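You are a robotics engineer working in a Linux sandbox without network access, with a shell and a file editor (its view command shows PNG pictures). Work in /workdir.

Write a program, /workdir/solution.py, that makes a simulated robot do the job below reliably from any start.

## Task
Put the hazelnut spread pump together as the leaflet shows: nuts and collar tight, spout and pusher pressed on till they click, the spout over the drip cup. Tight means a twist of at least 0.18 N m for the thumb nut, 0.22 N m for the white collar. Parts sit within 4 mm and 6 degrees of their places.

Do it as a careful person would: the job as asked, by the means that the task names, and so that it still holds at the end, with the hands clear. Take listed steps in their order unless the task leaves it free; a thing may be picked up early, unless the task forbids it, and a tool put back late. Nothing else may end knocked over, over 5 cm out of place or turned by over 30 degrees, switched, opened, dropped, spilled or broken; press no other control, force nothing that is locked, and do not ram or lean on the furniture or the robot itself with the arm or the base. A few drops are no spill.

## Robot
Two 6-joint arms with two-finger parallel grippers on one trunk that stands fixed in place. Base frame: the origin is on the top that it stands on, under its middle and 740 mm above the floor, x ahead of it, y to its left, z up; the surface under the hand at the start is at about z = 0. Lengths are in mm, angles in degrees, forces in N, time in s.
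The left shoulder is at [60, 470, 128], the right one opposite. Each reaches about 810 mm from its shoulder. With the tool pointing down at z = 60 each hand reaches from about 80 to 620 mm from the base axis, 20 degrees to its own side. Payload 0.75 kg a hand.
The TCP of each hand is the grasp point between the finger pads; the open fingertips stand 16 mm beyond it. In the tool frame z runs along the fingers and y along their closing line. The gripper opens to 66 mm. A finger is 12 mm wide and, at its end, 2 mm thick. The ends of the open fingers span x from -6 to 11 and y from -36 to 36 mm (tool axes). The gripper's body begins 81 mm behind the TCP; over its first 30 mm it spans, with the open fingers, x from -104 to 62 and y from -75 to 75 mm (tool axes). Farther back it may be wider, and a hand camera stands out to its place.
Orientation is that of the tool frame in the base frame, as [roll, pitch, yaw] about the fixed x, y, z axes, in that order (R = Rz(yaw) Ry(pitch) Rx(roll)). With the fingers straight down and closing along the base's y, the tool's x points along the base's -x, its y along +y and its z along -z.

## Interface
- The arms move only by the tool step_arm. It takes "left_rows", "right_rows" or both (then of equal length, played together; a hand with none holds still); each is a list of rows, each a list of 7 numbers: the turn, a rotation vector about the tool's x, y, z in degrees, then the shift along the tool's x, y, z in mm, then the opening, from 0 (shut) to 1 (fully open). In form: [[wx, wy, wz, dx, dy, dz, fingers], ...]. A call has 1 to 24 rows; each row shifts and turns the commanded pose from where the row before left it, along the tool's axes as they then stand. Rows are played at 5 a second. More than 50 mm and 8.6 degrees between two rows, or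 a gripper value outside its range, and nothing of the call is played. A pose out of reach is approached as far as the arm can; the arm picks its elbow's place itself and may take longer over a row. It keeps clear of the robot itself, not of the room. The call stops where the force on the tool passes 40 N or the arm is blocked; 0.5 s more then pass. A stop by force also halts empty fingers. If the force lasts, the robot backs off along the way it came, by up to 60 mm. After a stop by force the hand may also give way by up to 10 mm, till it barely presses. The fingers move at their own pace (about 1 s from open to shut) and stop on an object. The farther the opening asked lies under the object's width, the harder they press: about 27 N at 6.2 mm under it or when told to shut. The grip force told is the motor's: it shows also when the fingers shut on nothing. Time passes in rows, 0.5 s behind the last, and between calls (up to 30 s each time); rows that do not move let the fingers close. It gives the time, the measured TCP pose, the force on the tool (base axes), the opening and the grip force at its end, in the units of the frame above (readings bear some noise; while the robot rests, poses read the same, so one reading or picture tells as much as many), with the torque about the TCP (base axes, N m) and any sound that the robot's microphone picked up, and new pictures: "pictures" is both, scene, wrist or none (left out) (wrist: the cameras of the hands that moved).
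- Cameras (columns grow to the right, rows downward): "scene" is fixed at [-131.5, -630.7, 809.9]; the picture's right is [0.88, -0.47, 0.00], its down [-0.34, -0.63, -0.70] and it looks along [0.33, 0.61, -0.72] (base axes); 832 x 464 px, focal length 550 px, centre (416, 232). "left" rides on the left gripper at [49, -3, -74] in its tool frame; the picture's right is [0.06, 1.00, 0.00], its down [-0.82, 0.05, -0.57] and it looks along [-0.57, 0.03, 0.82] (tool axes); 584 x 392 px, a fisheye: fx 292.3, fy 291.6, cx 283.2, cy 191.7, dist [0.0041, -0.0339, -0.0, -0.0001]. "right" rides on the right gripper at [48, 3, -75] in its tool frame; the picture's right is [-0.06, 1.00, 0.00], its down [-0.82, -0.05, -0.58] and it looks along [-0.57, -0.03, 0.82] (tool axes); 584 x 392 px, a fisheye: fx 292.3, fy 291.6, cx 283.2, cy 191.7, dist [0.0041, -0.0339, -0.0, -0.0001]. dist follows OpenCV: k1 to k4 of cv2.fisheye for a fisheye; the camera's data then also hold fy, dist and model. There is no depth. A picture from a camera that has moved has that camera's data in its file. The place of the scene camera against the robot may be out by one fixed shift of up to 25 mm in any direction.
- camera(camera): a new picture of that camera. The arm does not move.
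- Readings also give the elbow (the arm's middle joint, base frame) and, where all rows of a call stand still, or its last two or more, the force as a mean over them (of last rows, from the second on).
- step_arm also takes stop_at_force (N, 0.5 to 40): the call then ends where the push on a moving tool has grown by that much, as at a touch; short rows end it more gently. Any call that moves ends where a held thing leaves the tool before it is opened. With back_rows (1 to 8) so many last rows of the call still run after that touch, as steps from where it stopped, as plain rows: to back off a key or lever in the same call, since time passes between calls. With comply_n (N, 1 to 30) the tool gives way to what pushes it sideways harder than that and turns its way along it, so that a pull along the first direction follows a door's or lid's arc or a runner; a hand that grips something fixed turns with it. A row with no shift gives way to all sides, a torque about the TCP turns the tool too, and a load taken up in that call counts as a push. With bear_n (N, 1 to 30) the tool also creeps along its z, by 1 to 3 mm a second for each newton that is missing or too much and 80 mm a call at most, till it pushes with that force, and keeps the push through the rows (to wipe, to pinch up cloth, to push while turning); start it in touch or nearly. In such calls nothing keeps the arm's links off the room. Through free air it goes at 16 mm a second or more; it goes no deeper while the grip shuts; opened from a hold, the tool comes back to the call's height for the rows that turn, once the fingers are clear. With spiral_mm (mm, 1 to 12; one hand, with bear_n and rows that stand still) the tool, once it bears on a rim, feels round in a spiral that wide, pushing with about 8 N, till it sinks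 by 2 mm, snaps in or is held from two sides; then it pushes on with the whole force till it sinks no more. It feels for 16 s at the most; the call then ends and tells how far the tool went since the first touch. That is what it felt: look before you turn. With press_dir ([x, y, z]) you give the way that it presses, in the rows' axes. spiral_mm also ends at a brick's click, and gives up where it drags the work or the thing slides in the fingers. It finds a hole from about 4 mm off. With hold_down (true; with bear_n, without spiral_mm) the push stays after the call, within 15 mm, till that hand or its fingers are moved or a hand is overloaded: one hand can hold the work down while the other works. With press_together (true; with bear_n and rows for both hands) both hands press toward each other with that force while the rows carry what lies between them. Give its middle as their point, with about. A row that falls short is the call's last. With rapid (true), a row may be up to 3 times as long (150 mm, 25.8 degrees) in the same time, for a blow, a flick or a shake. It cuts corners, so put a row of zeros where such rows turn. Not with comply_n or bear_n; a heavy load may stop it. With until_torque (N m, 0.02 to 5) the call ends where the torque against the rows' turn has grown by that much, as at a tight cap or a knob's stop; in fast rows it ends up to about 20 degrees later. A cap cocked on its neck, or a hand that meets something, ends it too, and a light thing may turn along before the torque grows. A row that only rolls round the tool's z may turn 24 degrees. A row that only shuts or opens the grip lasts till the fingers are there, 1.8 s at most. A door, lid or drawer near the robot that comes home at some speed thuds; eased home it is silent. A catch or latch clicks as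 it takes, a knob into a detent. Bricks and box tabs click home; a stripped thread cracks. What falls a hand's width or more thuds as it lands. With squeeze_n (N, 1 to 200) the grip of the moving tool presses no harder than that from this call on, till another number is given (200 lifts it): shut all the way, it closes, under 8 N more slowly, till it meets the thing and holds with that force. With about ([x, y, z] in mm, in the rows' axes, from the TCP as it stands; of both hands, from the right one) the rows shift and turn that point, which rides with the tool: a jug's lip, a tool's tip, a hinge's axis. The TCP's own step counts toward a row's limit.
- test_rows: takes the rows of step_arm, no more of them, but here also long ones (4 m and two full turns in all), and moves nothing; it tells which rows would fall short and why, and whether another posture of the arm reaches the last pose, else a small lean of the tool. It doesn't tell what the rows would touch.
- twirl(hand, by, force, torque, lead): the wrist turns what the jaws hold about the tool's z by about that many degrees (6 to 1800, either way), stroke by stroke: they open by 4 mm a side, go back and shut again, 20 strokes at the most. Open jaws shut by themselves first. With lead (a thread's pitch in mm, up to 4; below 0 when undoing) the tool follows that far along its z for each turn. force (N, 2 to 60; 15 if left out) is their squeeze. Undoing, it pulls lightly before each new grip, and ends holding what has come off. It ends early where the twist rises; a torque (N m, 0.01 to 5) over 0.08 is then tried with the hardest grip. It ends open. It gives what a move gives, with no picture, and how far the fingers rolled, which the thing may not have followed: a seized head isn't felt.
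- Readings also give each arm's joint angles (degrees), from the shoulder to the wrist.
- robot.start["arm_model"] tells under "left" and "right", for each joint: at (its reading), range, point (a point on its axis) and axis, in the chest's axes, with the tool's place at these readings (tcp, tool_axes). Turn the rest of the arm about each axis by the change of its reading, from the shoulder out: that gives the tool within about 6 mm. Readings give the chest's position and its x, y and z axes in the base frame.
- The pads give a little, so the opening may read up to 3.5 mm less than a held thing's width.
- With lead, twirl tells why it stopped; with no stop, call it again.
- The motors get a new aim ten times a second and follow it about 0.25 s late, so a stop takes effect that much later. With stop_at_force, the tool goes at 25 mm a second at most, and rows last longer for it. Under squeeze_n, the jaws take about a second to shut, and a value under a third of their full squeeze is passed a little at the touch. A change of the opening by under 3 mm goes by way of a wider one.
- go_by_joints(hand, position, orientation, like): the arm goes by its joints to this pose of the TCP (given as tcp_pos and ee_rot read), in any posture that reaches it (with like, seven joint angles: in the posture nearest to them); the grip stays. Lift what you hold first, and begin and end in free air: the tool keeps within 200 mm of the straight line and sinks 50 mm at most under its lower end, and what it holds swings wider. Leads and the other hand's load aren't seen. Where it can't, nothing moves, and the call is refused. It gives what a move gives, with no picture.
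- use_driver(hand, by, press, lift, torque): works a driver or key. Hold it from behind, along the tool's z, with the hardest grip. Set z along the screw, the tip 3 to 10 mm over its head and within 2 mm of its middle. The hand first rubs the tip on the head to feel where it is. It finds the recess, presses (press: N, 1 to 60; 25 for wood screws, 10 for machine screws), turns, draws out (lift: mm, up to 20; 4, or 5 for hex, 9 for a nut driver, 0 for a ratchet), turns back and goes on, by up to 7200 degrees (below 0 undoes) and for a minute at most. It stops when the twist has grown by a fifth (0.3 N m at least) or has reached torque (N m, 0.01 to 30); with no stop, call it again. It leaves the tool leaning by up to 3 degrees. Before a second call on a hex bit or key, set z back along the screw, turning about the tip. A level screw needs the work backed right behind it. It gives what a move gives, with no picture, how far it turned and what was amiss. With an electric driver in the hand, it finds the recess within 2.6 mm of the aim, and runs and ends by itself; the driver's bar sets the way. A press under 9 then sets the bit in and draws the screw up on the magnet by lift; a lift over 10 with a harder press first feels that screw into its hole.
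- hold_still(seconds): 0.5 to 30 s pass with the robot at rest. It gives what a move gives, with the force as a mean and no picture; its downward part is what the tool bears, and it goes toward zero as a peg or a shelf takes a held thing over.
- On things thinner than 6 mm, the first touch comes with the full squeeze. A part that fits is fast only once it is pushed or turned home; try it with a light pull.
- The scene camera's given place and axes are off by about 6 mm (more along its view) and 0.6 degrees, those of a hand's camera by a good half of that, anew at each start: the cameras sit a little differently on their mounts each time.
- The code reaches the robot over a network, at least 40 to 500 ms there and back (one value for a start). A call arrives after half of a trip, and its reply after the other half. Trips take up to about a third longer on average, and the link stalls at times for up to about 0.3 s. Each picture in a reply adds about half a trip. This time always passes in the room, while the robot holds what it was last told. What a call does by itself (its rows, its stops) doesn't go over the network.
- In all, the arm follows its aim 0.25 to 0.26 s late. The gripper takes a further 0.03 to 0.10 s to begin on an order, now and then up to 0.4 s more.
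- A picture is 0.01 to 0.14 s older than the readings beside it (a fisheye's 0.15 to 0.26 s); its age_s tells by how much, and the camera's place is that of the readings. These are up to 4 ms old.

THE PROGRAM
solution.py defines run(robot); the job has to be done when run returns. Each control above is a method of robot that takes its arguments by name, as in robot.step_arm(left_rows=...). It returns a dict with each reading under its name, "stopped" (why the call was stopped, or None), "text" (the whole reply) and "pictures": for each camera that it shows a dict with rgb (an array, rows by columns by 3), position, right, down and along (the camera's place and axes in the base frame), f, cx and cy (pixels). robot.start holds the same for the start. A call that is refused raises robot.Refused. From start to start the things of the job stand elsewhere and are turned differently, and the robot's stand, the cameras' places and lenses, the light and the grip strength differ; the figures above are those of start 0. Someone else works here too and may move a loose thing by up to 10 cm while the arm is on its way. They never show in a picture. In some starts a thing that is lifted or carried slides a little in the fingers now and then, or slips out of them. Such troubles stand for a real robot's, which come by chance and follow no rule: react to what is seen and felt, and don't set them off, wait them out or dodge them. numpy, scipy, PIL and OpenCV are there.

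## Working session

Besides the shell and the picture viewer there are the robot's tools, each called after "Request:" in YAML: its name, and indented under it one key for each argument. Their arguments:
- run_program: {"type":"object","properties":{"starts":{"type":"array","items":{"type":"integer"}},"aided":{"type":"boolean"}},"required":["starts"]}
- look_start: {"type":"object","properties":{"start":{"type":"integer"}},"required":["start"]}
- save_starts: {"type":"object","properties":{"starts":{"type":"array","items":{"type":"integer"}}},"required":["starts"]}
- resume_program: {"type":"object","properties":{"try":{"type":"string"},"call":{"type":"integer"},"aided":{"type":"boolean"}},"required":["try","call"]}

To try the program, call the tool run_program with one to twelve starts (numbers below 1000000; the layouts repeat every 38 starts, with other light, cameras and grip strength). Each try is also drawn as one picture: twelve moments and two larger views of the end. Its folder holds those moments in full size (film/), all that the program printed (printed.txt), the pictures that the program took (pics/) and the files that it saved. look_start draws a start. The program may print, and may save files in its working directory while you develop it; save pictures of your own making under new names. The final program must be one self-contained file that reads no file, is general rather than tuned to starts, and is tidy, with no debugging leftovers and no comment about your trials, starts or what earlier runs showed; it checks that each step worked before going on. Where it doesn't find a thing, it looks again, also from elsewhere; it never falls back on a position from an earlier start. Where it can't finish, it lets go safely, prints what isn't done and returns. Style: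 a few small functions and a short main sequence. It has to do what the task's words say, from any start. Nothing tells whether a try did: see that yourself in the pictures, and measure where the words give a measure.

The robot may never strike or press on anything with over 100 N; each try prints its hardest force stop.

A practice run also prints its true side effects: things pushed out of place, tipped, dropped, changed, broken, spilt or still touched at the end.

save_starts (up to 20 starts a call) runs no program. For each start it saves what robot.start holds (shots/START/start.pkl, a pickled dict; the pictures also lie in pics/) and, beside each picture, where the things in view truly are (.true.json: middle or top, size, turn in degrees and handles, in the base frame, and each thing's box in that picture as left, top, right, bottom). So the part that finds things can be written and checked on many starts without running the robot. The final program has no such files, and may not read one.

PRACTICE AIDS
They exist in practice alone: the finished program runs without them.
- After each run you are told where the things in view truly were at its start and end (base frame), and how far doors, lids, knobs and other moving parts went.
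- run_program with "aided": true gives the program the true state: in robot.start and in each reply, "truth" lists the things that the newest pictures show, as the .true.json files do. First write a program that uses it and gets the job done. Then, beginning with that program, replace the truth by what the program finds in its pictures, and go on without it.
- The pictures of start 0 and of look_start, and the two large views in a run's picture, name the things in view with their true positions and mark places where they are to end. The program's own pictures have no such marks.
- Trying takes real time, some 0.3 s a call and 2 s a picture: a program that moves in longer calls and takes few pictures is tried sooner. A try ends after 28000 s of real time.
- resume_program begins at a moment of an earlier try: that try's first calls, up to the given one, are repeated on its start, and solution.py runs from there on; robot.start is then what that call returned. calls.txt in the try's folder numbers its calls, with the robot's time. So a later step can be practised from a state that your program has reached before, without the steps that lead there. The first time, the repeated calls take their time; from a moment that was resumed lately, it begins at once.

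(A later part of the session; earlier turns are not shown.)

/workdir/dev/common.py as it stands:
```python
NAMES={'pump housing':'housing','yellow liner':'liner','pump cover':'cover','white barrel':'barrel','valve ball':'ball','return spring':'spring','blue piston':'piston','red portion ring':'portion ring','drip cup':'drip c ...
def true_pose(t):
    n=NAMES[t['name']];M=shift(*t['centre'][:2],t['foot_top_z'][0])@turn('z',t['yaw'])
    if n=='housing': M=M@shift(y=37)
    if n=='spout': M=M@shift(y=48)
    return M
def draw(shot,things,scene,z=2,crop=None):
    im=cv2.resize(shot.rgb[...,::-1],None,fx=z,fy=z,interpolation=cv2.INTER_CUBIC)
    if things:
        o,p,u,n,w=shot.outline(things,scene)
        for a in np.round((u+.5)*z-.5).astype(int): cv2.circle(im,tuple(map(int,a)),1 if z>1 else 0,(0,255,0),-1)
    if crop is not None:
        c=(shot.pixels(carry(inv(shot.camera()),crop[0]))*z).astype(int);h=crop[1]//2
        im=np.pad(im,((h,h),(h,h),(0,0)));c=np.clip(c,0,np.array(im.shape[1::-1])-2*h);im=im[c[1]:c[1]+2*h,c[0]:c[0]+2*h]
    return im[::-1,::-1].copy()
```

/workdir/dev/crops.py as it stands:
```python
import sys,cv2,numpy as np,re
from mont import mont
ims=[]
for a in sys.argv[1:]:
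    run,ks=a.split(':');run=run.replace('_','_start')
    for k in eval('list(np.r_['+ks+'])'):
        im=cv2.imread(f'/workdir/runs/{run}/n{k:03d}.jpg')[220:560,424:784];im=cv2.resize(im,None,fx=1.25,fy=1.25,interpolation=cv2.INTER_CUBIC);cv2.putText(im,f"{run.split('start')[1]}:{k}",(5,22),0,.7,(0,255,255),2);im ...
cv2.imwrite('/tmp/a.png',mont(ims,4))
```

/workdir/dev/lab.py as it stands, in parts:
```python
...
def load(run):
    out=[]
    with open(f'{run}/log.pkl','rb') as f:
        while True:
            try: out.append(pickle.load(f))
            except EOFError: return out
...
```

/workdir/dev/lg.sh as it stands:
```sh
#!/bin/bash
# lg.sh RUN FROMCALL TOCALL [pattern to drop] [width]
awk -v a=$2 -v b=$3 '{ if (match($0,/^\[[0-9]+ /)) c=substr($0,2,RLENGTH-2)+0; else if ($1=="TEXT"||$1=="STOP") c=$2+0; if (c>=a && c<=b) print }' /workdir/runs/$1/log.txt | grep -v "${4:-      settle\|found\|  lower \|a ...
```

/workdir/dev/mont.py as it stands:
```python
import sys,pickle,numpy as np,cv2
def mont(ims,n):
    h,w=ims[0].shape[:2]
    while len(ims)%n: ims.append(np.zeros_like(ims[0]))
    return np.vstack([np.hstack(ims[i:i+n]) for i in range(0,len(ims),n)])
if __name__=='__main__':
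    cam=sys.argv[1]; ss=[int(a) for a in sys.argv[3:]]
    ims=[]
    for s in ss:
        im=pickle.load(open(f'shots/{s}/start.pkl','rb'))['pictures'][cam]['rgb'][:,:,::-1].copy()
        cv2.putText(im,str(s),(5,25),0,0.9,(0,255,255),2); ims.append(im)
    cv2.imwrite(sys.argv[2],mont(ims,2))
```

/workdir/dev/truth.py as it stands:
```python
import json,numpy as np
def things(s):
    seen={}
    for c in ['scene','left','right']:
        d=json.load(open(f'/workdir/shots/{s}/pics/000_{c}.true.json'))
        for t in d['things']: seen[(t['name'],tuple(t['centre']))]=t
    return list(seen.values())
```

```bash
cd /workdir; for s in 0 2 3 4 6; do echo "--- $s"; grep -n "tighten\|stroke\|== spout\|press\|ease\|snap\|click" runs/028_start$s/log.txt | sed 's/array//g; s/  */ /g; s/\([0-9]\.[0-9][0-9]\)[0-9]\{4,\}/\1/g; s/\[ /[/g; s/ \]/]/g' | cut -c1-235 | head -24; done | head -90
```

```text
--- 0
345:[469 668] == spout 3.85 right (([47.8, 43. , 65. , -36.1, 69.2, 92.1]), 540.81) (([54.1, 29.8, 53.9, 10.4, 65.4, -25.3]), 564.74) lean 32.0
364:[496 708] press 20.75 push 1.65 [-0.1 -0.3] [0.1 -0.2 -0.2] [0. 3. 0.1 -0.4 0. 0.1] [11.3, 17.0, 4.5] | mine [1. -47.1 217.1] t0.3 true [1.7 -49.2 217.] t1 y-1 [198.0, 236.0]
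365:[497 709] press 20.05 push 1.35 [-0.1 -0.7] [0.1 -0.2 -0.2] [-0. 3. -0.2 -0.4 0.4 0.1] [10.6, 13.5, 3.7] | mine [1.4 -47.1 216.4] t0.3 true [2.7 -49.4 216.] t1 y-1 [197.0, 236.0]
366:[498 710] press 17.23 push 1.65 [-0.1 -0.5] [0.2 -0.1 -0.1] [0.1 3.1 -0.3 -0.6 0.5 0.3] [11.8, 15.1, 5.0] | mine [1. -47.2 213.6] t0.2 true [1.7 -49.2 213.] t1 y-1 [194.0, 233.0]
367:[499 711] press 14.35 push 1.21 [0.1 -0.5] [0.2 -0.2 -0.] [0. 3. -0.1 -0.5 0.3 0.2] [12.4, 14.3, 5.2] | mine [1.1 -46.9 210.7] t0.3 true [1.7 -49.2 210.] t1 y-1 [191.0, 230.0]
368:[500 712] press 11.55 push 1.48 [0. -0.3] [0.1 -0.1 -0.1] [0. 3.1 -0.2 -0.6 0.4 0.2] [11.4, 15.5, 4.4] | mine [0.9 -47. 207.9] t0.2 true [1.7 -49.2 208.] t1 y-1 [188.0, 227.0]
369:[501 713] press 10.96 push 1.29 [-0.2 -0.6] [0.2 -0.3 -0.1] [0. 2.8 -0. -0.6 0.3 0.2] [10.5, 15.9, 3.8] | mine [1.2 -47.2 207.2] t0.4 true [1.7 -49.2 207.] t2 y-1 [187.0, 227.0]
370:[502 714] press 11.06 push 0.87 [-0.2 -0.5] [0.3 -0.5 -0.1] [0. 2.6 -0.2 -0.7 0.4 0.3] [9.4, 12.9, 4.0] | mine [1.1 -47.3 207.2] t0.7 true [1.7 -49.2 207.] t2 y-1 [187.0, 227.0]
371:[503 716] press 8.96 push 0.94 [-0. -0.1] [0.3 -0.5 -0.] [0. 2.7 -0.3 -0.7 0.5 0.3] [9.5, 13.3, 3.6] | mine [0.7 -47.1 205.1] t0.7 true [1.7 -49.2 205.] t2 y-1 [185.0, 225.0]
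372:[504 717] press 1.27 push 0.37 [-0.5 -0.8] [0.2 -0.1 -0.] [0. 2.7 0.5 -0.6 0.1 0.1] [10.9, 15.4, 4.6] | mine [1.3 -47.5 197.6] t0.2 true [1.7 -49.2 197.] t1 y-1 [178.0, 217.0]
373:[505 718] press 1.77 push -1.13 [-0.3 -0.3] [0.3 -0.3 -0.] [0. 2.7 0. -0.6 0.4 0.3] [7.6, 9.2, 1.2] | mine [0.8 -47.3 198.] t0.4 true [1.7 -49.2 198.] t2 y-1 [178.0, 217.0]
374:[506 719] press 0.39 push 1.08 [0.4 0.6] [0.3 -0.5 -0.1] [0. 2.7 -0.2 -0.6 0.4 0.2] [10.8, 13.8, 5.6] | mine [0. -46.6 196.5] t0.7 true [0.7 -49.1 196.] t2 y-1 [176.0, 216.0]
375:[507 720] press 0.2 push 2.09 [0.3 0.8] [0.4 -0.8 -0.] [0. 2.5 -0.1 -0.5 0.1 0.2] [9.4, 13.6, 5.1] | mine [-0.2 -46.7 196.2] t1.0 true [0.7 -49.1 196.] t2 y-1 [176.0, 216.0]
376: TEXT 508 step_arm ['heard: snap']
377:[508 722] press -0.67 push 3.14 [-1. -0.2] [0.2 -0.7 -0.] [0. 1.8 0.3 -0.2 -0.3 0.] [9.5, 13.2, 6.1] | mine [0.8 -48. 195.5] t0.8 true [1.6 -50.2 195.] t2 y-1 [175.0, 215.0]
378:[509 723] press -0.69 push -2.64 [-1.2 -0.6] [0.2 -0.6 -0.] [0. 1.4 0.3 -0.1 -0.5 0.] [3.2, 4.8, 0.4] | mine [1.1 -48.3 195.5] t0.7 true [1.6 -50.2 195.] t2 y-1 [175.0, 215.0]
379:[510 724] press -0.69 push -0.79 [-1.7 -1.] [0.1 -0.4 -0.1] [0. 0.7 -0.1 -0.1 0.2 0.1] [-0.4, -1.1, 3.4] | mine [1.5 -48.8 195.6] t0.5 true [1.6 -50.2 195.] t2 y-1 [175.0, 215.0]
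380:[511 725] press -0.69 push -0.61 [-1.5 -0.8] [0.2 -0.5 -0.1] [0. 0.6 -0.3 -0. 0.5 0.1] [-2.2, -1.4, 2.6] | mine [1.4 -48.6 195.5] t0.6 true [1.6 -50.2 195.] t2 y-1 [175.0, 215.0]
381:[513 730] press -1.64 push 7.51 [0.3 1.5] [0.5 -1.4 -0.5] [0. 0.3 0.3 0.1 -0.7 -0.4] [6.5, 8.3, 11.5] | mine [-0.4 -46.8 194.] t1.6 true [-1.3 -48.9 195.] t1 y-3 [176.0, 214.0]
382:[514 732] press -1.65 push 5.0 [0. 1.2] [0.4 -1.3 -0.1] [0. -0.3 0.5 0.4 -1.3 -0.3] [1.3, 0.5, 7.2] | mine [-0.4 -47.1 194.2] t1.5 true [-1.3 -48.9 195.] t1 y-4 [176.0, 214.0]
383:[515 733] press -1.58 push 0.53 [-1.9 -1.5] [0.1 -0.4 -0.1] [-0. -0.7 0.2 0.5 -0.6 -0.4] [-6.0, -8.8, 4.2] | mine [2.1 -49. 194.7] t0.5 true [0.6 -50.1 195.] t2 y-4 [174.0, 215.0]
384:[516 734] press -1.58 push 3.54 [-1.8 -1.5] [0.1 -0.4 -0.1] [-0. -0.8 -0.1 0.5 -0.1 -0.4] [-4.9, -6.5, 7.7] | mine [2.1 -48.9 194.7] t0.5 true [0.6 -50.1 195.] t2 y-4 [174.0, 215.0]
385:[517 735] press -1.79 push 11.29 [-0.5 -0.5] [0.3 -0.7 0.1] [-0. -1.3 -0. 0.5 -0.7 -0.2] [3.5, 3.3, 14.9] | mine [1. -47.6 194.4] t0.8 true [-0.4 -50. 195.] t2 y-4 [176.0, 215.0]
386:[519 740] press -2.24 push 9.66 [0.1 0.] [0.4 -0.4 -0.] [0. -1.3 -0.7 0.3 -0.5 -0.1] [-2.4, -1.5, 13.1] | mine [0.5 -46.9 193.9] t0.6 true [-1.3 -48.9 195.] t1 y-4 [176.0, 214.0]
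--- 2
250:[346 598] strokes left -150 150 0.0 (([56.4, 43. , 37.4, 0.1, 99.2, 2.2]), 590.00)
258:[361 632] stroke 0 299.7 False 0.06 [0.5 0.4 -3.5] [7.1, -9.3, 12.6] 52.7 | mine [-0.4 0.1 143.4] t0.2 true [-0.4 0. 139.] t1 y16 [124.0, 153.0]
266:[370 651] stroke 1 299.11 False 0.06 [1.2 1.1 -2.6] [14.7, -21.5, 7.1] 52.9 | mine [-0. 0. 142.5] t0.2 true [-1.4 0. 137.] t1 y77 [123.0, 151.0]
274:[379 668] stroke 2 133.9 True -0.71 [-1.5 2. -0.4] [-0.6, 4.7, -6.1] 53.0 | mine [-0. 0. 140.] t0.2 true [0.6 -0. 135.] t0 y-57 [121.0, 149.0]
281:[390 683] tighten [0.0, 0.3, 0.29, 0.63] 0.06 52.9 | mine [-0.4 -0.2 137.9] t0.5 true [0.6 -0. 135.] t0 y-59 [121.0, 149.0]
288:[400 698] tighten [0.0, 0.38, 0.22] 0.06 53.5 | mine [0.1 -0.6 138.8] t0.2 true [0.6 -0. 135.] t0 y-59 [121.0, 149.0]
323:[445 772] == spout 2.91 right (([76.6, -11.9, 145.2, -33.5, 52.2, 110.8]), 236.79) (([57.3, 28.3, 53.8, 0.4, 76.1, -1.6]), 564.56) lean 24.0
342:[471 818] press 21.09 push 3.1 [0.2 0.1] [-0.3 -0.6 0.] [-0.2 2.8 0.6 0.1 -0.3 -0.4] [11.8, 17.4, 5.7] | mine [0.8 -46.2 217.5] t0.8 true [2.8 -48.1 218.] t3 y1 [198.0, 239.0]
343:[472 820] press 19.41 push 2.85 [0.4 -0.4] [-0.3 -0.7 0.] [-0.3 2.6 0.8 0.1 -0.5 -0.4] [10.2, 17.7, 6.6] | mine [1.3 -45.9 215.8] t0.9 true [2.8 -48.1 216.] t2 y1 [196.0, 236.0]
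344:[473 821] press 18.96 push -7.17 [-0.5 -1.6] [-0.3 -0.4 0.] [-0.3 2.5 0.5 0.1 0.1 -0.4] [1.7, 1.0, -3.1] | mine [2.4 -46.8 215.5] t0.7 true [3.8 -49.1 216.] t3 y1 [196.0, 237.0]
345:[474 823] press 19.57 push -2.57 [-1.5 -0.8] [-0.3 -0.5 0.] [-0.2 2.5 -0.1 0.1 0.6 -0.3] [6.1, 7.3, 1.9] | mine [1.6 -47.8 216.1] t0.7 true [2.8 -50.1 217.] t3 y1 [196.0, 237.0]
346:[475 824] press 17.69 push 2.14 [-1.2 -0.2] [-0.3 -0.6 -0.1] [-0.2 2.5 -0.1 0.3 0.6 -0.4] [10.1, 14.1, 5.1] | mine [1.1 -47.6 214.1] t0.8 true [2.8 -50.1 215.] t2 y1 [194.0, 235.0]
347:[476 825] press 16.3 push 1.54 [-1. 0.5] [-0.3 -0.7 -0.] [-0.2 2.5 -0.3 0.4 0.6 -0.4] [9.1, 12.5, 4.3] | mine [0.5 -47.4 212.7] t0.9 true [1.8 -49. 213.] t2 y1 [193.0, 233.0]
348:[477 827] press 13.6 push 1.39 [-0.8 0.9] [-0.3 -0.7 -0.] [-0.2 2.5 -0.3 0.5 0.5 -0.4] [8.7, 12.3, 5.2] | mine [0.1 -47.1 210.] t0.9 true [1.8 -49. 210.] t2 y1 [190.0, 231.0]
349:[478 828] press 10.76 push 2.2 [0. 1.3] [0.2 -0.8 0.2] [0. 2.6 -0.2 -0. 0.3 0.] [9.1, 13.3, 5.3] | mine [-0.6 -46.5 206.8] t0.9 true [0.8 -48. 207.] t2 y0 [187.0, 227.0]
350:[479 830] press 5.59 push 1.86 [-0.2 0.9] [0.2 -0.4 0.2] [0. 2.8 -0. 0. 0.2 0.1] [9.8, 13.7, 5.3] | mine [-0.4 -46.7 201.8] t0.5 true [0.8 -49. 202.] t3 y0 [182.0, 222.0]
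351:[480 831] press 1.97 push 1.76 [-0.2 0.6] [0.2 -0.3 0.2] [0. 2.8 0.2 0.1 -0. 0.2] [10.6, 15.8, 4.8] | mine [-0.1 -46.6 198.3] t0.4 true [0.8 -49. 199.] t3 y0 [179.0, 219.0]
352:[481 833] press 1.24 push 0.91 [-0.2 0.8] [0.2 -0.7 0.2] [0. 2.4 0.6 0.1 -0.5 0.3] [3.0, 7.3, -0.7] | mine [-0.3 -46.7 197.4] t0.8 true [0.8 -49. 198.] t2 y0 [178.0, 218.0]
353:[482 834] press 1.71 push -9.07 [-0.7 -0.] [0.3 -0.5 -0.3] [0.1 2.4 -0.1 0.1 0.2 -0.1] [-2.2, -2.0, -7.0] | mine [0.9 -47.2 197.8] t0.6 true [1.8 -49. 198.] t2 y1 [178.0, 218.0]
354:[483 835] press 1.94 push -2.36 [-0.2 0.5] [0.3 -0.7 -0.2] [0.1 2.5 -0.6 0.1 0.5 -0.1] [7.8, 11.3, 4.3] | mine [0.3 -46.7 197.9] t0.8 true [1.8 -49. 198.] t2 y1 [179.0, 218.0]
355: TEXT 485 step_arm ['heard: snap']
356:[485 841] press -0.13 push -3.79 [-0.2 -0.6] [0.3 -0.9 -0.1] [0. 1.9 0.4 0.1 -0.2 -0.2] [2.9, 4.4, -1.4] | mine [1.4 -46.8 195.8] t1.0 true [2.8 -48.1 195.] t1 y1 [176.0, 214.0]
357:[486 843] press -0.11 push 3.06 [0.1 -0.] [0.3 -1. 0.1] [0. 0.7 0.1 0.1 -0.1 0.1] [4.0, 5.6, 7.5] | mine [0.7 -46.5 195.8] t1.1 true [2.8 -48.1 195.] t0 y1 [177.0, 214.0]
358:[487 844] press -0.13 push -3.05 [-0.1 -0.3] [0.3 -0.9 0.1] [0. 0.3 0.2 0. -0.3 0.2] [-4.3, -5.3, 0.7] | mine [0.9 -46.6 195.8] t1.0 true [2.8 -48.1 195.] t0 y1 [177.0, 214.0]
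--- 3
--- 4
--- 6
239:[328 609] strokes right -150 150 3.0 (([52.3, 43.6, 36.9, -2.1, 96.5, -0.2]), 590.95)
247:[340 636] stroke 0 300.03 False 0.08 [-0.6 -0.5 -2.4] [4.3, 3.5, 3.5] 54.4 | mine [0.6 -0.7 143.4] t0.4 true [-0.6 -0.7 140.] t1 y-101 [125.0, 155.0]
252:[346 652] stroke 1 299.43 False 0.07 [-0.8 0.8 -2.4] [4.7, 7.3, 2.3] 53.4 | mine [-0. 0. 142.5] t0.2 true [1.4 -0.9 139.] t2 y-38 [124.0, 154.0]
257:[352 665] stroke 2 140.15 True -0.95 [-1.7 -0.9 -2.6] [-2.8, -0.9, -0.7] 53.5 | mine [-0. 0. 140.] t0.2 true [-0.6 -0.7 135.] t0 y-176 [121.0, 149.0]
265:[362 681] tighten [0.0, 0.73] 0.07 54.5 | mine [0.3 0.5 137.8] t0.3 true [0.5 0.2 135.] t0 y-177 [121.0, 149.0]
271:[370 694] tighten [0.0, 0.65] 0.07 54.5 | mine [0.5 0.1 138.5] t0.2 true [-0.5 0.3 135.] t0 y-178 [121.0, 149.0]
```

```bash
cd /workdir; cat > dev/t_events.py <<'EOF'
"""Things that moved while no hand was near them, and loads that shifted."""
from env import *
import re
for run in sys.argv[1:]:
    L=load('/workdir/runs/'+run);last={};tcp=[]
    for i,(n,kw,r) in enumerate(L):
        if 'left_tcp_pos' in r: tcp.append((i,r['left_tcp_pos'],r['right_tcp_pos']))
        T=r.get('truth',[])
        for t in T:
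            if 'nut' in t['name']: continue
            c=np.array(t['centre']);k=t['name']
            if k in last:
                j,p,tl=last[k];near=min([norm(np.array(x)-p) for a in tcp if a[0]>=j for x in a[1:]],default=999)
                if norm(c-p)>6 and near>70: print(run,k,'call',j,'->',i,p,'->',c,'tilt',tl,t['tilt'],'hand',round(near))
            last[k]=i,c,t['tilt']
        for l in r.get('text','').split('\n'):
            if 'left the' in l or 'slip' in l or l.startswith('heard'): print(run,i,l[:150])
EOF
cd dev; python3 t_events.py $(cd ../runs; ls -d 028*) 027_start0 026_start0 | cut -c1-200; grep -h "  load" ../runs/028*/log.txt | sed 's/array//g; s/  */ /g; s/\[ /[/g' | awk '{print}' | python3 -c "
import sys,re
import numpy as np
for l in sys.stdin:
    m=re.search(r'load (\S+) (\S+) \[(.*?)\]',l);v=np.array(m[3].split(),float)
    if float(m[1])<.35 or abs(v[:3]).max()>4 or abs(v[3:]).max()>3.2: print(l.strip()[:190])
"
```

```text
028_start0 pump cover call 76 -> 77 [108. 145.  72.] -> [108. 148. 190.] tilt 1 2 hand 131
028_start0 white barrel call 114 -> 115 [152.   9. 120.] -> [150.  16. 244.] tilt 0 2 hand 189
028_start0 valve ball call 175 -> 176 [ 323. -316.   95.] -> [ 319. -318.  221.] tilt 1 2 hand 140
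028_start0 189 heard: thud
028_start0 return spring call 209 -> 210 [ 254. -418.   95.] -> [ 249. -420.  253.] tilt 2 5 hand 194
028_start0 blue piston call 257 -> 258 [ 152. -170.  101.] -> [ 144. -119.  266.] tilt 0 1 hand 212
028_start0 red portion ring call 442 -> 443 [ -22. -205.   70.] -> [ -18. -211.  267.] tilt 1 4 hand 212
028_start0 steel spout call 489 -> 490 [530. -97.  73.] -> [ 501. -126.  269.] tilt 0 0 hand 241
028_start0 508 heard: snap
028_start0 blue piston call 525 -> 526 [388.  32. 145.] -> [387.  31. 203.] tilt 1 4 hand 75
028_start0 red portion ring call 525 -> 526 [388.  33. 125.] -> [388.  32. 183.] tilt 1 4 hand 95
028_start0 blue piston call 526 -> 527 [387.  31. 203.] -> [385.  28. 219.] tilt 4 5 hand 75
028_start0 red portion ring call 526 -> 527 [388.  32. 183.] -> [387.  30. 199.] tilt 4 5 hand 95
028_start0 blue piston call 528 -> 529 [385.  28. 218.] -> [ 520. -137.   46.] tilt 5 3 hand 75
028_start0 red portion ring call 528 -> 529 [386.  30. 198.] -> [ 521. -137.   26.] tilt 5 3 hand 95
028_start0 red portion ring call 530 -> 531 [ 524. -136.   26.] -> [ 529. -131.   27.] tilt 3 4 hand 100
028_start0 blue piston call 531 -> 532 [ 529. -133.   47.] -> [ 530. -132.   96.] tilt 4 6 hand 79
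028_start0 red portion ring call 531 -> 532 [ 529. -131.   27.] -> [ 531. -130.   76.] tilt 4 6 hand 99
028_start0 blue piston call 532 -> 533 [ 530. -132.   96.] -> [ 530. -133.  152.] tilt 6 7 hand 81
028_start0 red portion ring call 532 -> 533 [ 531. -130.   76.] -> [ 531. -131.  132.] tilt 6 7 hand 101
028_start0 blue piston call 536 -> 537 [ 516. -136.   47.] -> [ 522. -138.   47.] tilt 8 16 hand 78
028_start1 pump cover call 78 -> 79 [ 22. 197.  72.] -> [ 22. 200. 186.] tilt 2 2 hand 128
028_start10 pump cover call 281 -> 282 [146. 187.  71.] -> [145. 192. 186.] tilt 1 2 hand 127
028_start10 white barrel call 543 -> 544 [298.  81. 119.] -> [295.  86. 233.] tilt 1 1 hand 174
028_start15 pump cover call 76 -> 77 [206. 305.  71.] -> [201. 308. 183.] tilt 1 3 hand 126
028_start2 pump cover call 79 -> 80 [ 99. 188.  71.] -> [ 96. 191. 185.] tilt 1 2 hand 128
028_start2 white barrel call 122 -> 123 [ 491. -301.  120.] -> [ 484. -301.  244.] tilt 1 2 hand 185
028_start2 valve ball call 177 -> 178 [ 494. -196.   92.] -> [ 490. -199.  223.] tilt 2 2 hand 140
028_start2 195 heard: thud
028_start2 return spring call 218 -> 219 [185.  25.  92.] -> [180.  31. 257.] tilt 1 2 hand 200
028_start2 blue piston call 272 -> 273 [ 415. -173.  106.] -> [ 408. -178.  269.] tilt 0 2 hand 202
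028_start2 white collar call 318 -> 319 [ 364. -389.   75.] -> [ 356. -391.  270.] tilt 1 3 hand 205
028_start2 red portion ring call 424 -> 425 [ 299. -411.   69.] -> [ 288. -412.  265.] tilt 1 4 hand 207
028_start2 steel spout call 463 -> 464 [ 169. -232.   79.] -> [ 165. -242.  282.] tilt 2 4 hand 237
028_start2 485 heard: snap
028_start2 blue piston call 501 -> 502 [361.  15. 145.] -> [363.  17. 161.] tilt 0 1 hand 73
028_start2 pump cover call 502 -> 503 [362.  17. 119.] -> [359.  15. 213.] tilt 0 7 hand 114
028_start2 white barrel call 502 -> 503 [362.  16.  84.] -> [362.  17. 178.] tilt 0 7 hand 149
028_start2 valve ball call 502 -> 503 [362.  17.  37.] -> [364.  21. 132.] tilt 11 17 hand 196
028_start2 return spring call 502 -> 503 [363.  16.  64.] -> [364.  19. 159.] tilt 0 7 hand 169
028_start2 blue piston call 502 -> 503 [363.  17. 161.] -> [356.   9. 267.] tilt 1 7 hand 72
028_start2 red portion ring call 502 -> 503 [362.  16. 157.] -> [357.  11. 251.] tilt 0 7 hand 76
028_start2 white collar call 502 -> 503 [362.  17. 135.] -> [358.  13. 229.] tilt 0 7 hand 98
028_start2 pump cover call 503 -> 504 [359.  15. 213.] -> [355.   8. 273.] tilt 7 14 hand 127
028_start2 white barrel call 503 -> 504 [362.  17. 178.] -> [360.  14. 238.] tilt 7 14 hand 162
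028_start2 valve ball call 503 -> 504 [364.  21. 132.] -> [364.  21. 192.] tilt 17 33 hand 208
028_start2 return spring call 503 -> 504 [364.  19. 159.] -> [362.  17. 219.] tilt 7 14 hand 181
028_start2 blue piston call 503 -> 504 [356.   9. 267.] -> [348.  -3. 325.] tilt 7 14 hand 72
028_start2 red portion ring call 503 -> 504 [357.  11. 251.] -> [350.   1. 309.] tilt 7 14 hand 88
028_start2 white collar call 503 -> 504 [358.  13. 229.] -> [353.   5. 288.] tilt 7 14 hand 110
028_start2 pump cover call 504 -> 505 [355.   8. 273.] -> [354.  10. 233.] tilt 14 8 hand 87
028_start2 white barrel call 504 -> 505 [360.  14. 238.] -> [357.  13. 198.] tilt 14 8 hand 122
028_start2 valve ball call 504 -> 505 [364.  21. 192.] -> [360.  17. 151.] tilt 33 28 hand 169
028_start2 return spring call 504 -> 505 [362.  17. 219.] -> [359.  15. 178.] tilt 14 8 hand 142
028_start2 white collar call 504 -> 505 [353.   5. 288.] -> [353.   8. 249.] tilt 14 8 hand 71
028_start2 pump cover call 505 -> 506 [354.  10. 233.] -> [ 183. -269.   97.] tilt 8 9 hand 126
028_start2 white barrel call 505 -> 506 [357.  13. 198.] -> [ 178. -267.   62.] tilt 8 9 hand 161
028_start2 valve ball call 505 -> 506 [360.  17. 151.] -> [ 172. -265.   16.] tilt 28 17 hand 208
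028_start2 return spring call 505 -> 506 [359.  15. 178.] -> [ 175. -266.   42.] tilt 8 9 hand 181
028_start2 blue piston call 505 -> 506 [350.   3. 286.] -> [ 186. -272.  122.] tilt 8 9 hand 73
028_start2 red portion ring call 505 -> 506 [351.   5. 270.] -> [ 188. -273.  134.] tilt 8 9 hand 89
028_start2 white collar call 505 -> 506 [353.   8. 249.] -> [ 185. -270.  113.] tilt 8 9 hand 110
028_start2 pump cover call 506 -> 507 [ 183. -269.   97.] -> [ 190. -264.   97.] tilt 9 12 hand 105
028_start2 blue piston call 506 -> 507 [ 186. -272.  122.] -> [ 195. -266.  122.] tilt 9 12 hand 79
028_start2 white collar call 506 -> 507 [ 185. -270.  113.] -> [ 193. -264.  112.] tilt 9 12 hand 89
028_start2 pump cover call 507 -> 508 [ 190. -264.   97.] -> [ 209. -258.  111.] tilt 12 8 hand 105
028_start2 white barrel call 507 -> 508 [ 182. -263.   62.] -> [ 209. -253.   76.] tilt 12 8 hand 141
028_start2 valve ball call 507 -> 508 [ 174. -263.   16.] -> [ 211. -250.   29.] tilt 21 22 hand 187
028_start2 return spring call 507 -> 508 [ 178. -263.   43.] -> [ 210. -252.   56.] tilt 12 8 hand 160
028_start2 blue piston call 507 -> 508 [ 195. -266.  122.] -> [ 207. -265.  165.] tilt 12 8 hand 80
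028_start2 white collar call 507 -> 508 [ 193. -264.  112.] -> [ 208. -260.  127.] tilt 12 8 hand 90
028_start2 pump cover call 508 -> 509 [ 209. -258.  111.] -> [ 206. -258.  118.] tilt 8 9 hand 133
028_start2 white barrel call 508 -> 509 [ 209. -253.   76.] -> [ 206. -252.   83.] tilt 8 9 hand 169
028_start2 valve ball call 508 -> 509 [ 211. -250.   29.] -> [ 207. -247.   37.] tilt 22 24 hand 216
028_start2 return spring call 508 -> 509 [ 210. -252.   56.] -> [ 207. -250.   64.] tilt 8 9 hand 189
028_start2 blue piston call 508 -> 509 [ 207. -265.  165.] -> [ 204. -267.  171.] tilt 8 9 hand 79
028_start2 red portion ring call 508 -> 509 [ 208. -263.  149.] -> [ 205. -265.  155.] tilt 8 9 hand 95
028_start2 white collar call 508 -> 509 [ 208. -260.  127.] -> [ 205. -260.  134.] tilt 8 9 hand 117
028_start2 pump cover call 510 -> 511 [ 206. -258.  117.] -> [ 185. -273.   97.] tilt 9 5 hand 87
028_start2 white barrel call 510 -> 511 [ 206. -253.   83.] -> [ 181. -272.   62.] tilt 9 5 hand 121
028_start2 valve ball call 510 -> 511 [ 207. -248.   36.] -> [ 178. -273.   15.] tilt 23 22 hand 168
028_start2 return spring call 510 -> 511 [ 206. -251.   63.] -> [ 180. -272.   42.] tilt 9 6 hand 141
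028_start2 white collar call 510 -> 511 [ 205. -261.  133.] -> [ 186. -274.  113.] tilt 9 5 hand 71
028_start2 pump cover call 511 -> 512 [ 185. -273.   97.] -> [ 191. -268.   97.] tilt 5 8 hand 104
028_start2 blue piston call 511 -> 512 [ 187. -275.  123.] -> [ 195. -269.  122.] tilt 6 9 hand 78
028_start2 white collar call 511 -> 512 [ 186. -274.  113.] -> [ 193. -268.  113.] tilt 5 8 hand 88
028_start25 drip cup call 78 -> 79 [ 77. 104.  61.] -> [ 74.  87. 173.] tilt 3 4 hand 139
028_start25 yellow liner call 118 -> 119 [436. 300. 105.] -> [432. 302. 219.] tilt 2 2 hand 160
028_start25 pump cover call 163 -> 164 [249. 161.  71.] -> [247. 165. 184.] tilt 1 1 hand 125
028_start29 drip cup call 90 -> 91 [420. 474.  65.] -> [417. 473. 183.] tilt 4 5 hand 133
028_start29 yellow liner call 129 -> 130 [413. 328. 104.] -> [408. 330. 216.] tilt 1 1 hand 155
028_start29 pump cover call 181 -> 182 [204. 289.  70.] -> [202. 292. 184.] tilt 1 3 hand 124
028_start37 pump cover call 77 -> 78 [145. 287.  71.] -> [144. 291. 185.] tilt 2 3 hand 127
028_start37 white barrel call 123 -> 124 [ 366. -160.  120.] -> [ 361. -163.  244.] tilt 1 2 hand 191
028_start37 valve ball call 180 -> 181 [ 447. -308.   93.] -> [ 441. -312.  227.] tilt 2 2 hand 147
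028_start37 191 heard: thud
028_start37 return spring call 216 -> 217 [330. 209.  95.] -> [324. 214. 255.] tilt 1 2 hand 192
028_start4 pump cover call 76 -> 77 [190. 298.  69.] -> [188. 303. 188.] tilt 2 3 hand 133
028_start4 pump cover call 198 -> 199 [194. 295.  69.] -> [192. 299. 183.] tilt 2 3 hand 127
028_start6 pump cover call 76 -> 77 [140. 198.  72.] -> [139. 203. 189.] tilt 1 2 hand 131
028_start6 white barrel call 117 -> 118 [585.  14. 111.] -> [564.  34. 227.] tilt 1 1 hand 182
028_start6 valve ball call 186 -> 187 [ 496. -387.   95.] -> [ 494. -389.  227.] tilt 12 12 hand 143
028_start6 199 heard: thud
028_start6 return spring call 219 -> 220 [ 307. -412.   94.] -> [ 300. -415.  253.] tilt 1 3 hand 191
028_start6 blue piston call 264 -> 265 [117. -99. 106.] -> [ 116. -109.  260.] tilt 1 2 hand 194
028_start6 white collar call 305 -> 306 [ 382. -286.   74.] -> [ 378. -289.  271.] tilt 1 2 hand 206
028_start6 red portion ring call 488 -> 489 [ 150. -371.   67.] -> [ 144. -375.  260.] tilt 2 4 hand 205
028_start6 steel spout call 513 -> 514 [604. -88.  18.] -> [572. -20.  18.] tilt 0 0 hand 93
028_start8 drip cup call 79 -> 80 [471. 279.  63.] -> [467. 281. 185.] tilt 4 4 hand 141
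028_start8 yellow liner call 118 -> 119 [573. -18.  96.] -> [548. -39. 216.] tilt 1 1 hand 169
028_start8 pump cover call 173 -> 174 [308. 267.  72.] -> [306. 269. 187.] tilt 1 1 hand 131
027_start0 drip cup call 28 -> 29 [334. 356.  47.] -> [339. 353. 166.] tilt 4 5 hand 134
027_start0 yellow liner call 68 -> 69 [384. 218.  79.] -> [388. 214. 201.] tilt 2 2 hand 166
027_start0 pump cover call 134 -> 135 [110. 147.  50.] -> [111. 143. 169.] tilt 1 2 hand 131
026_start0 drip cup call 26 -> 27 [334. 358.  48.] -> [340. 354. 160.] tilt 4 5 hand 127
026_start0 yellow liner call 83 -> 84 [388. 214.  79.] -> [392. 210. 193.] tilt 2 2 hand 159
026_start0 yellow liner call 88 -> 89 [389.  32. 128.] -> [388.  33. 174.] tilt 3 1 hand 97
[179 279] <24> load 0.59 14.1 [0. -6. -0. 0.1 -0.1 0.1] | mine [3.5 -2.2 190.5] t7.3 true [2.9 -0.1 188. ] t3 y10 [180.0, 197.0]
[232 348] <35> load 0.4 22.2 [-0.1 3. 0.3 1.4 0.5 -3.8] | mine [4.2 -2.8 132.4] t2.9 true [2. 1. 131.] t1 y-77 [95.0, 166.0]
[279 412] <44> load 0.48 10.4 [-0.3 2.8 0.6 -2. -0.1 3.3] | mine [2.1 1.4 142.7] t2.1 true [-1.2 -0.7 145. ] t2 y-161 [99.0, 192.0]
[536 770] <68> load 0.29 9.3 [0.4 6.2 0.6 -3.7 0. 4.9] | mine-true [1.9 -7. -0.5] t5.8/8
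[420 725] <38> load 0.51 25.9 [0.2 -0.9 -0.1 2.5 -0.1 -3.9] | mine-true [3. -2.7 3.1] t1.0/0
[543 932] <53> load 0.52 40.0 [-0.7 -0.6 0.8 1.6 -0.2 -4. ] | mine-true [1.3 -0.8 2.6] t1.5/1
[181 331] <24> load 0.54 14.4 [0.1 6. 0.1 -2.2 -0.2 2.5] | mine [-0.7 -2.5 173.2] t6.1 true [2.6 -4. 175. ] t2 y-11 [166.0, 183.0]
[194 349] <26> load 0.59 14.4 [-0. 0. -0. 2.9 0.2 -4.4] | mine [4. -1.8 156.2] t0.7 true [3.6 -0.1 154. ] t5 y-11 [145.0, 163.0]
[246 437] <35> load 0.54 21.9 [0.7 -4.5 -0.3 0.2 -0.1 0.6] | mine [3. -0.6 130.8] t4.8 true [1.6 -2. 133. ] t1 y-41 [98.0, 168.0]
[442 767] <66> load 0.51 22.8 [0.5 -4.4 -0.2 -2.7 -0.2 4.9] | mine [-5.2 3.8 155.1] t5.3 true [0.6 -0. 157. ] t3 y-154 [149.0, 166.0]
[463 802] <72> load 0.35 8.9 [0.7 2.6 0.6 -3.2 -0.3 5.5] | mine-true [11.3 0.3 -3.2] t3.1/2
[467 811] <73> load 0.55 8.9 [-0.4 -5.8 -0.1 4.1 0.3 -5.1] | mine [5. -48.6 236. ] t6.1 true [5.8 -51.1 237. ] t3 y1 [216.0, 257.0]
[82 176] <7> load 0.58 1.9 [-1.8 -8.4 -0.9 -0.4 -1.3 -4.6] | mine [2. -103.3 67.9] t11.0 true [1.3 -103. 63. ] t1 y0 [54.0, 73.0]
[90 203] <6> load 0.44 1.9 [0.9 -6.7 -0.2 -0.4 0.1 0.5] | mine-true [5.6 0.1 1.5] t7.1/4
[129 274] <16> load 0.52 2.1 [0.8 -0.7 -0.5 1.2 -1.2 -3.5] | mine-true [5.2 -3.6 2.8] t1.3/1
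[180 281] <23> load 0.36 14.0 [0.3 -3.9 0.3 -3.4 -0.3 6.5] | mine-true [5.3 2. -5.8] t4.3/2
[184 287] <24> load 0.53 14.0 [-0.1 -1.9 -0. 3.7 0.1 -5. ] | mine [4.7 3.1 188.7] t3.4 true [4.9 3.7 188. ] t3 y100 [180.0, 197.0]
[190 294] <26> load 0.56 14.0 [-0.1 -4.1 -0. 0.3 0.1 0.6] | mine [0.8 -0.5 153.4] t4.4 true [1.7 -0. 153. ] t6 y100 [144.0, 162.0]
[216 332] <32> load 0.56 22.8 [-0.1 0.8 -0.1 -1.5 0.5 4.3] | mine-true [0.6 -2.2 -4.1] t0.3/1
[242 367] <35> load 0.51 22.1 [-0.2 -3.2 0. 3.9 -0.1 4.8] | mine [-1. -2.1 124.3] t3.8 true [-0.4 -0.9 133. ] t1 y3 [97.0, 168.0]
[110 206] <8> load 0.51 42.1 [-0.7 -7.4 -3.5 2.1 0.2 -1.5] | mine-true [1.4 -0.8 0.1] t10.4/10
[186 365] <24> load 0.33 14.0 [0.4 -0.3 -0.4 2.5 -0.4 5.9] | mine-true [0.3 0.7 -6.9] t1.0/12
[190 373] <25> load 0.29 14.0 [-1.5 -6.2 -0.1 -4.4 0.9 9.4] | mine [-4.9 1.8 176.6] t7.1 true [3.2 -3.1 193. ] t11 y28 [183.0, 203.0]
[198 386] <27> load 0.32 14.0 [0. -2. 0. -3.9 -0. 0. ] | mine [-4.1 3.6 151.4] t2.4 true [5.3 -2.4 168. ] t13 y30 [158.0, 177.0]
[79 154] <6> load 0.45 2.2 [1.2 -1.9 -0.5 -0.8 -1.1 3.4] | mine-true [0.9 2.6 -2.4] t2.4/4
[94 177] <9> load 0.48 2.2 [-0.2 -1.2 0.1 0.3 -0.2 -3.3] | mine [0.1 -102. 18. ] t1.3 true [-0. -101. 16.] t0 y-180 [7.0, 25.0]
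[118 215] <15> load 0.43 5.3 [-0.9 0.6 -1. 4.4 -1.3 -3.3] | mine-true [0.5 4.1 -1.7] t1.7/1
[241 417] <36> load 0.57 25.7 [-0.2 6.4 0.5 -0.6 -0.2 -0.2] | mine [-129.9 64.2 68.6] t4.2 true [-130. 64. 69.] t4 y102 [60.0, 78.0]
[331 564] <41> load 0.57 25.9 [0.1 2. -0.1 -1.1 0.1 3.3] | mine [-134.3 62.9 61.7] t2.3 true [-134. 62. 62.] t0 y102 [54.0, 70.0]
```

```bash
cd /workdir; cat > dev/t_parts.py <<'EOF'
import sys,re,glob,collections,numpy as np
D=collections.defaultdict(list);A=collections.defaultdict(list)
for f in glob.glob(f'/workdir/runs/{sys.argv[1]}*/log.txt'):
    seen=set()
    for l in open(f):
        if '  pump' in l:
            P=re.findall(r'(\w+):(\d\.\d+)',l);c=collections.Counter()
            for k,v in P:
                c[k]+=1;A[k].append(float(v))
                if (k,c[k]) not in seen: seen.add((k,c[k]));D[k].append(float(v))
            A['pump'].append(float(re.search(r'pump (\S+)',l)[1]))
for k in A: print(k,'first',sorted(D[k]),'all',np.percentile(A[k],[0,5,25,50,100]).round(2))
EOF
python3 dev/t_parts.py 028; cat runs/028*/printed.txt | grep -v "^ \|Traceback" | cut -c1-170
```

```text
pump first [] all [0.   0.08 0.55 0.62 0.73]
drip first [0.41, 0.42, 0.47] all [0.   0.   0.   0.   0.67]
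line first [0.4, 0.51, 0.52] all [0.   0.   0.   0.   0.58]
cove first [0.45, 0.45, 0.46, 0.47, 0.48, 0.49, 0.5, 0.51, 0.52, 0.53, 0.61] all [0.   0.   0.5  0.61 0.76]
thum first [0.0, 0.56, 0.57, 0.61, 0.61] all [0.   0.   0.48 0.5  0.66]
barr first [0.56, 0.58, 0.61, 0.63] all [0.   0.   0.   0.62 0.73]
ball first [0.0, 0.0, 0.0, 0.0] all [0. 0. 0. 0. 0.]
spri first [0.0, 0.0, 0.0, 0.0] all [0. 0. 0. 0. 0.]
pist first [0.53, 0.62, 0.69] all [0.28 0.34 0.42 0.53 0.71]
port first [0.08, 0.61, 0.63] all [0.01 0.03 0.11 0.61 0.64]
coll first [0.45, 0.5] all [0.31 0.32 0.47 0.52 0.68]
collar: the hand does not come to rest at its place
collar: the hand does not come to rest at its place
spout: stopped in row 3 (right hand): the force on the tool passed its limit at 40 N (the readings are from after the stop); the commanded pose is now the measured one
spout: stopped in row 3 (right hand): the force on the tool passed its limit at 40 N (the readings are from after the stop); the commanded pose is now the measured one
cove 81 | barr 74 | ball 53 | spri 58 | pist 64 | coll FAIL 180 | port 62 | spou FAIL 96 | CRASH end(steps, still)
<run_path>.Trouble: stopped in row 9 (right hand): the force on the tool passed its limit at 42 N (the readings are from after the stop); the commanded pose is now the me
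barrel: the pump is not where it was
barrel: the pump is not where it was
cove 84 | barr FAIL 131 | sim 316 real 1200 cpu 129 rss 316
drip cup: stopped in row 3 (left hand): the force on the tool passed its limit at 40 N (the readings are from after the stop); the commanded pose is now the measured one
drip cup: stopped in row 3 (left hand): the force on the tool passed its limit at 40 N (the readings are from after the stop); the commanded pose is now the measured one
liner: the liner is not where it was
liner: the liner is not where it was
thumb nut: the thumb nut is not where it was
thumb nut: the thumb nut is not where it was
drip FAIL 218 | line FAIL 152 | cove 57 | thum FAIL 150 | thum 211 | TIME UP | sim 951 real 2413 cpu 206 rss 317
barrel: the pump is not where it was
barrel: the pump is not where it was
cove 84 | barr FAIL 133 | sim 322 real 1194 cpu 127 rss 316
spout: the spout does not click
spout: stopped in row 6 (right hand): the force on the tool passed its limit at 43 N (the readings are from after the stop); the commanded pose is now the measured one
cove 96 | barr 97 | ball 59 | spri 87 | pist 84 | coll 177 | port 71 | spou FAIL 111 | CRASH end(steps, still)
<run_path>.Trouble: stopped in row 6 (right hand): the force on the tool passed its limit at 41 N (the readings are from after the stop); the commanded pose is now the me
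thumb nut: stopped in row 14 (left hand): the arm was blocked (upper arm on something outside); the commanded pose is now the measured one
drip 100 | line 84 | cove 67 | thum 562 | TIME UP | sim 951 real 2650 cpu 126 rss 316
drip 120 | line 106 | cove 69 | TIME UP | sim 951 real 2548 cpu 127 rss 316
cover: the cover is not where it was
cover: the cover is not where it was
cove FAIL 190 | sim 300 real 1176 cpu 136 rss 317
piston: the pump is not where it was
piston: the pump is not where it was
cove 87 | barr 84 | ball 42 | spri 72 | pist FAIL 149 | sim 535 real 1682 cpu 163 rss 317
cover: the cover does not go in
barrel: the barrel is not where it was
barrel: the barrel is not where it was
cove 296 | barr FAIL 160 | sim 561 real 1752 cpu 172 rss 316
portion ring: the hand does not come to rest at its place
spout: the spout is not where it was
cove 104 | barr 89 | ball 87 | spri 77 | pist 71 | coll 160 | port 254 | TIME UP | sim 1052 real 2591 cpu 155 rss 317
thumb nut: the thumb nut does not go in
drip 89 | line 91 | cove 68 | thum 470 | TIME UP | sim 950 real 2517 cpu 163 rss 317
```

```bash
cd /workdir/dev; python3 crops.py 028_6:22,23,24,25 028_37:31,32,35 028_2:65,66,72,73 028_8:32; lg() { /workdir/dev/lg.sh "$@"; }; lg 028_start6 170 200 "settle\|found\|  lower\|stops so\|pump" 200; lg 028_start37 205 245 "settle\|found\|  lower\|stops so\|pump" 200
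```

```text
[183 360] <23> on table 0.41 [0.9 -2.4 0.] | mine-true [1.2 0.2 -0.] t0.0/0
[186 365] <24> load 0.33 14.0 [0.4 -0.3 -0.4 2.5 -0.4 5.9] | mine-true [0.3 0.7 -6.9] t1.0/12
[190 373] <25> load 0.29 14.0 [-1.5 -6.2 -0.1 -4.4 0.9 9.4] | mine [-4.9 1.8 176.6] t7.1 true [3.2 -3.1 193.] t11 y28 [183.0, 203.0]
[190 373] <26> over 0.59 [-0. -0. 0. -0.2 0.2 -0.1] | mine [-4.7 1.6 176.7] t7.1 true [3.2 -3.1 193.] t11 y28 [183.0, 203.0]
[198 386] <27> load 0.32 14.0 [0. -2. 0. -3.9 -0. 0.] | mine [-4.1 3.6 151.4] t2.4 true [5.3 -2.4 168.] t13 y30 [158.0, 177.0]
 TEXT 199 step_arm ['heard: thud']
[207 321] <30> on table 0.53 [0.5 0.1 -0.] | mine-true [-1.5 -1.6 -0.2] t0.0/0
[213 329] <31> on table 0.42 [0.1 -0.2 -0.] | mine-true [-1.4 -1.8 -0.2] t0.0/0
[216 332] <32> load 0.56 22.8 [-0.1 0.8 -0.1 -1.5 0.5 4.3] | mine-true [0.6 -2.2 -4.1] t0.3/1
[220 339] <33> load 0.61 22.1 [0.3 -0.3 -0.1 0.5 0.1 -0.1] | mine [-0.5 -1.3 204.3] t0.5 true [0.4 -1.5 207.] t1 y4 [172.0, 243.0]
[220 339] <34> over 0.63 [-0. 0. 0. -0.4 0.4 0.] | mine [-0.2 -1.7 204.3] t0.5 true [0.4 -1.5 207.] t1 y4 [172.0, 243.0]
[242 367] <35> load 0.51 22.1 [-0.2 -3.2 0. 3.9 -0.1 4.8] | mine [-1. -2.1 124.3] t3.8 true [-0.4 -0.9 133.] t1 y3 [97.0, 168.0]
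saved step7.pkl at call 245
[245 370] ferry? 18.24 18.65
[245 370] == piston 18.24 right (([17.2, 54. , 43.2, -1. , 87.3, 13.3]), 582.5) (([43.8, 45.5, 66.2, 81.3, 106.3, -112.9]), 537.5) lean 90.0
```

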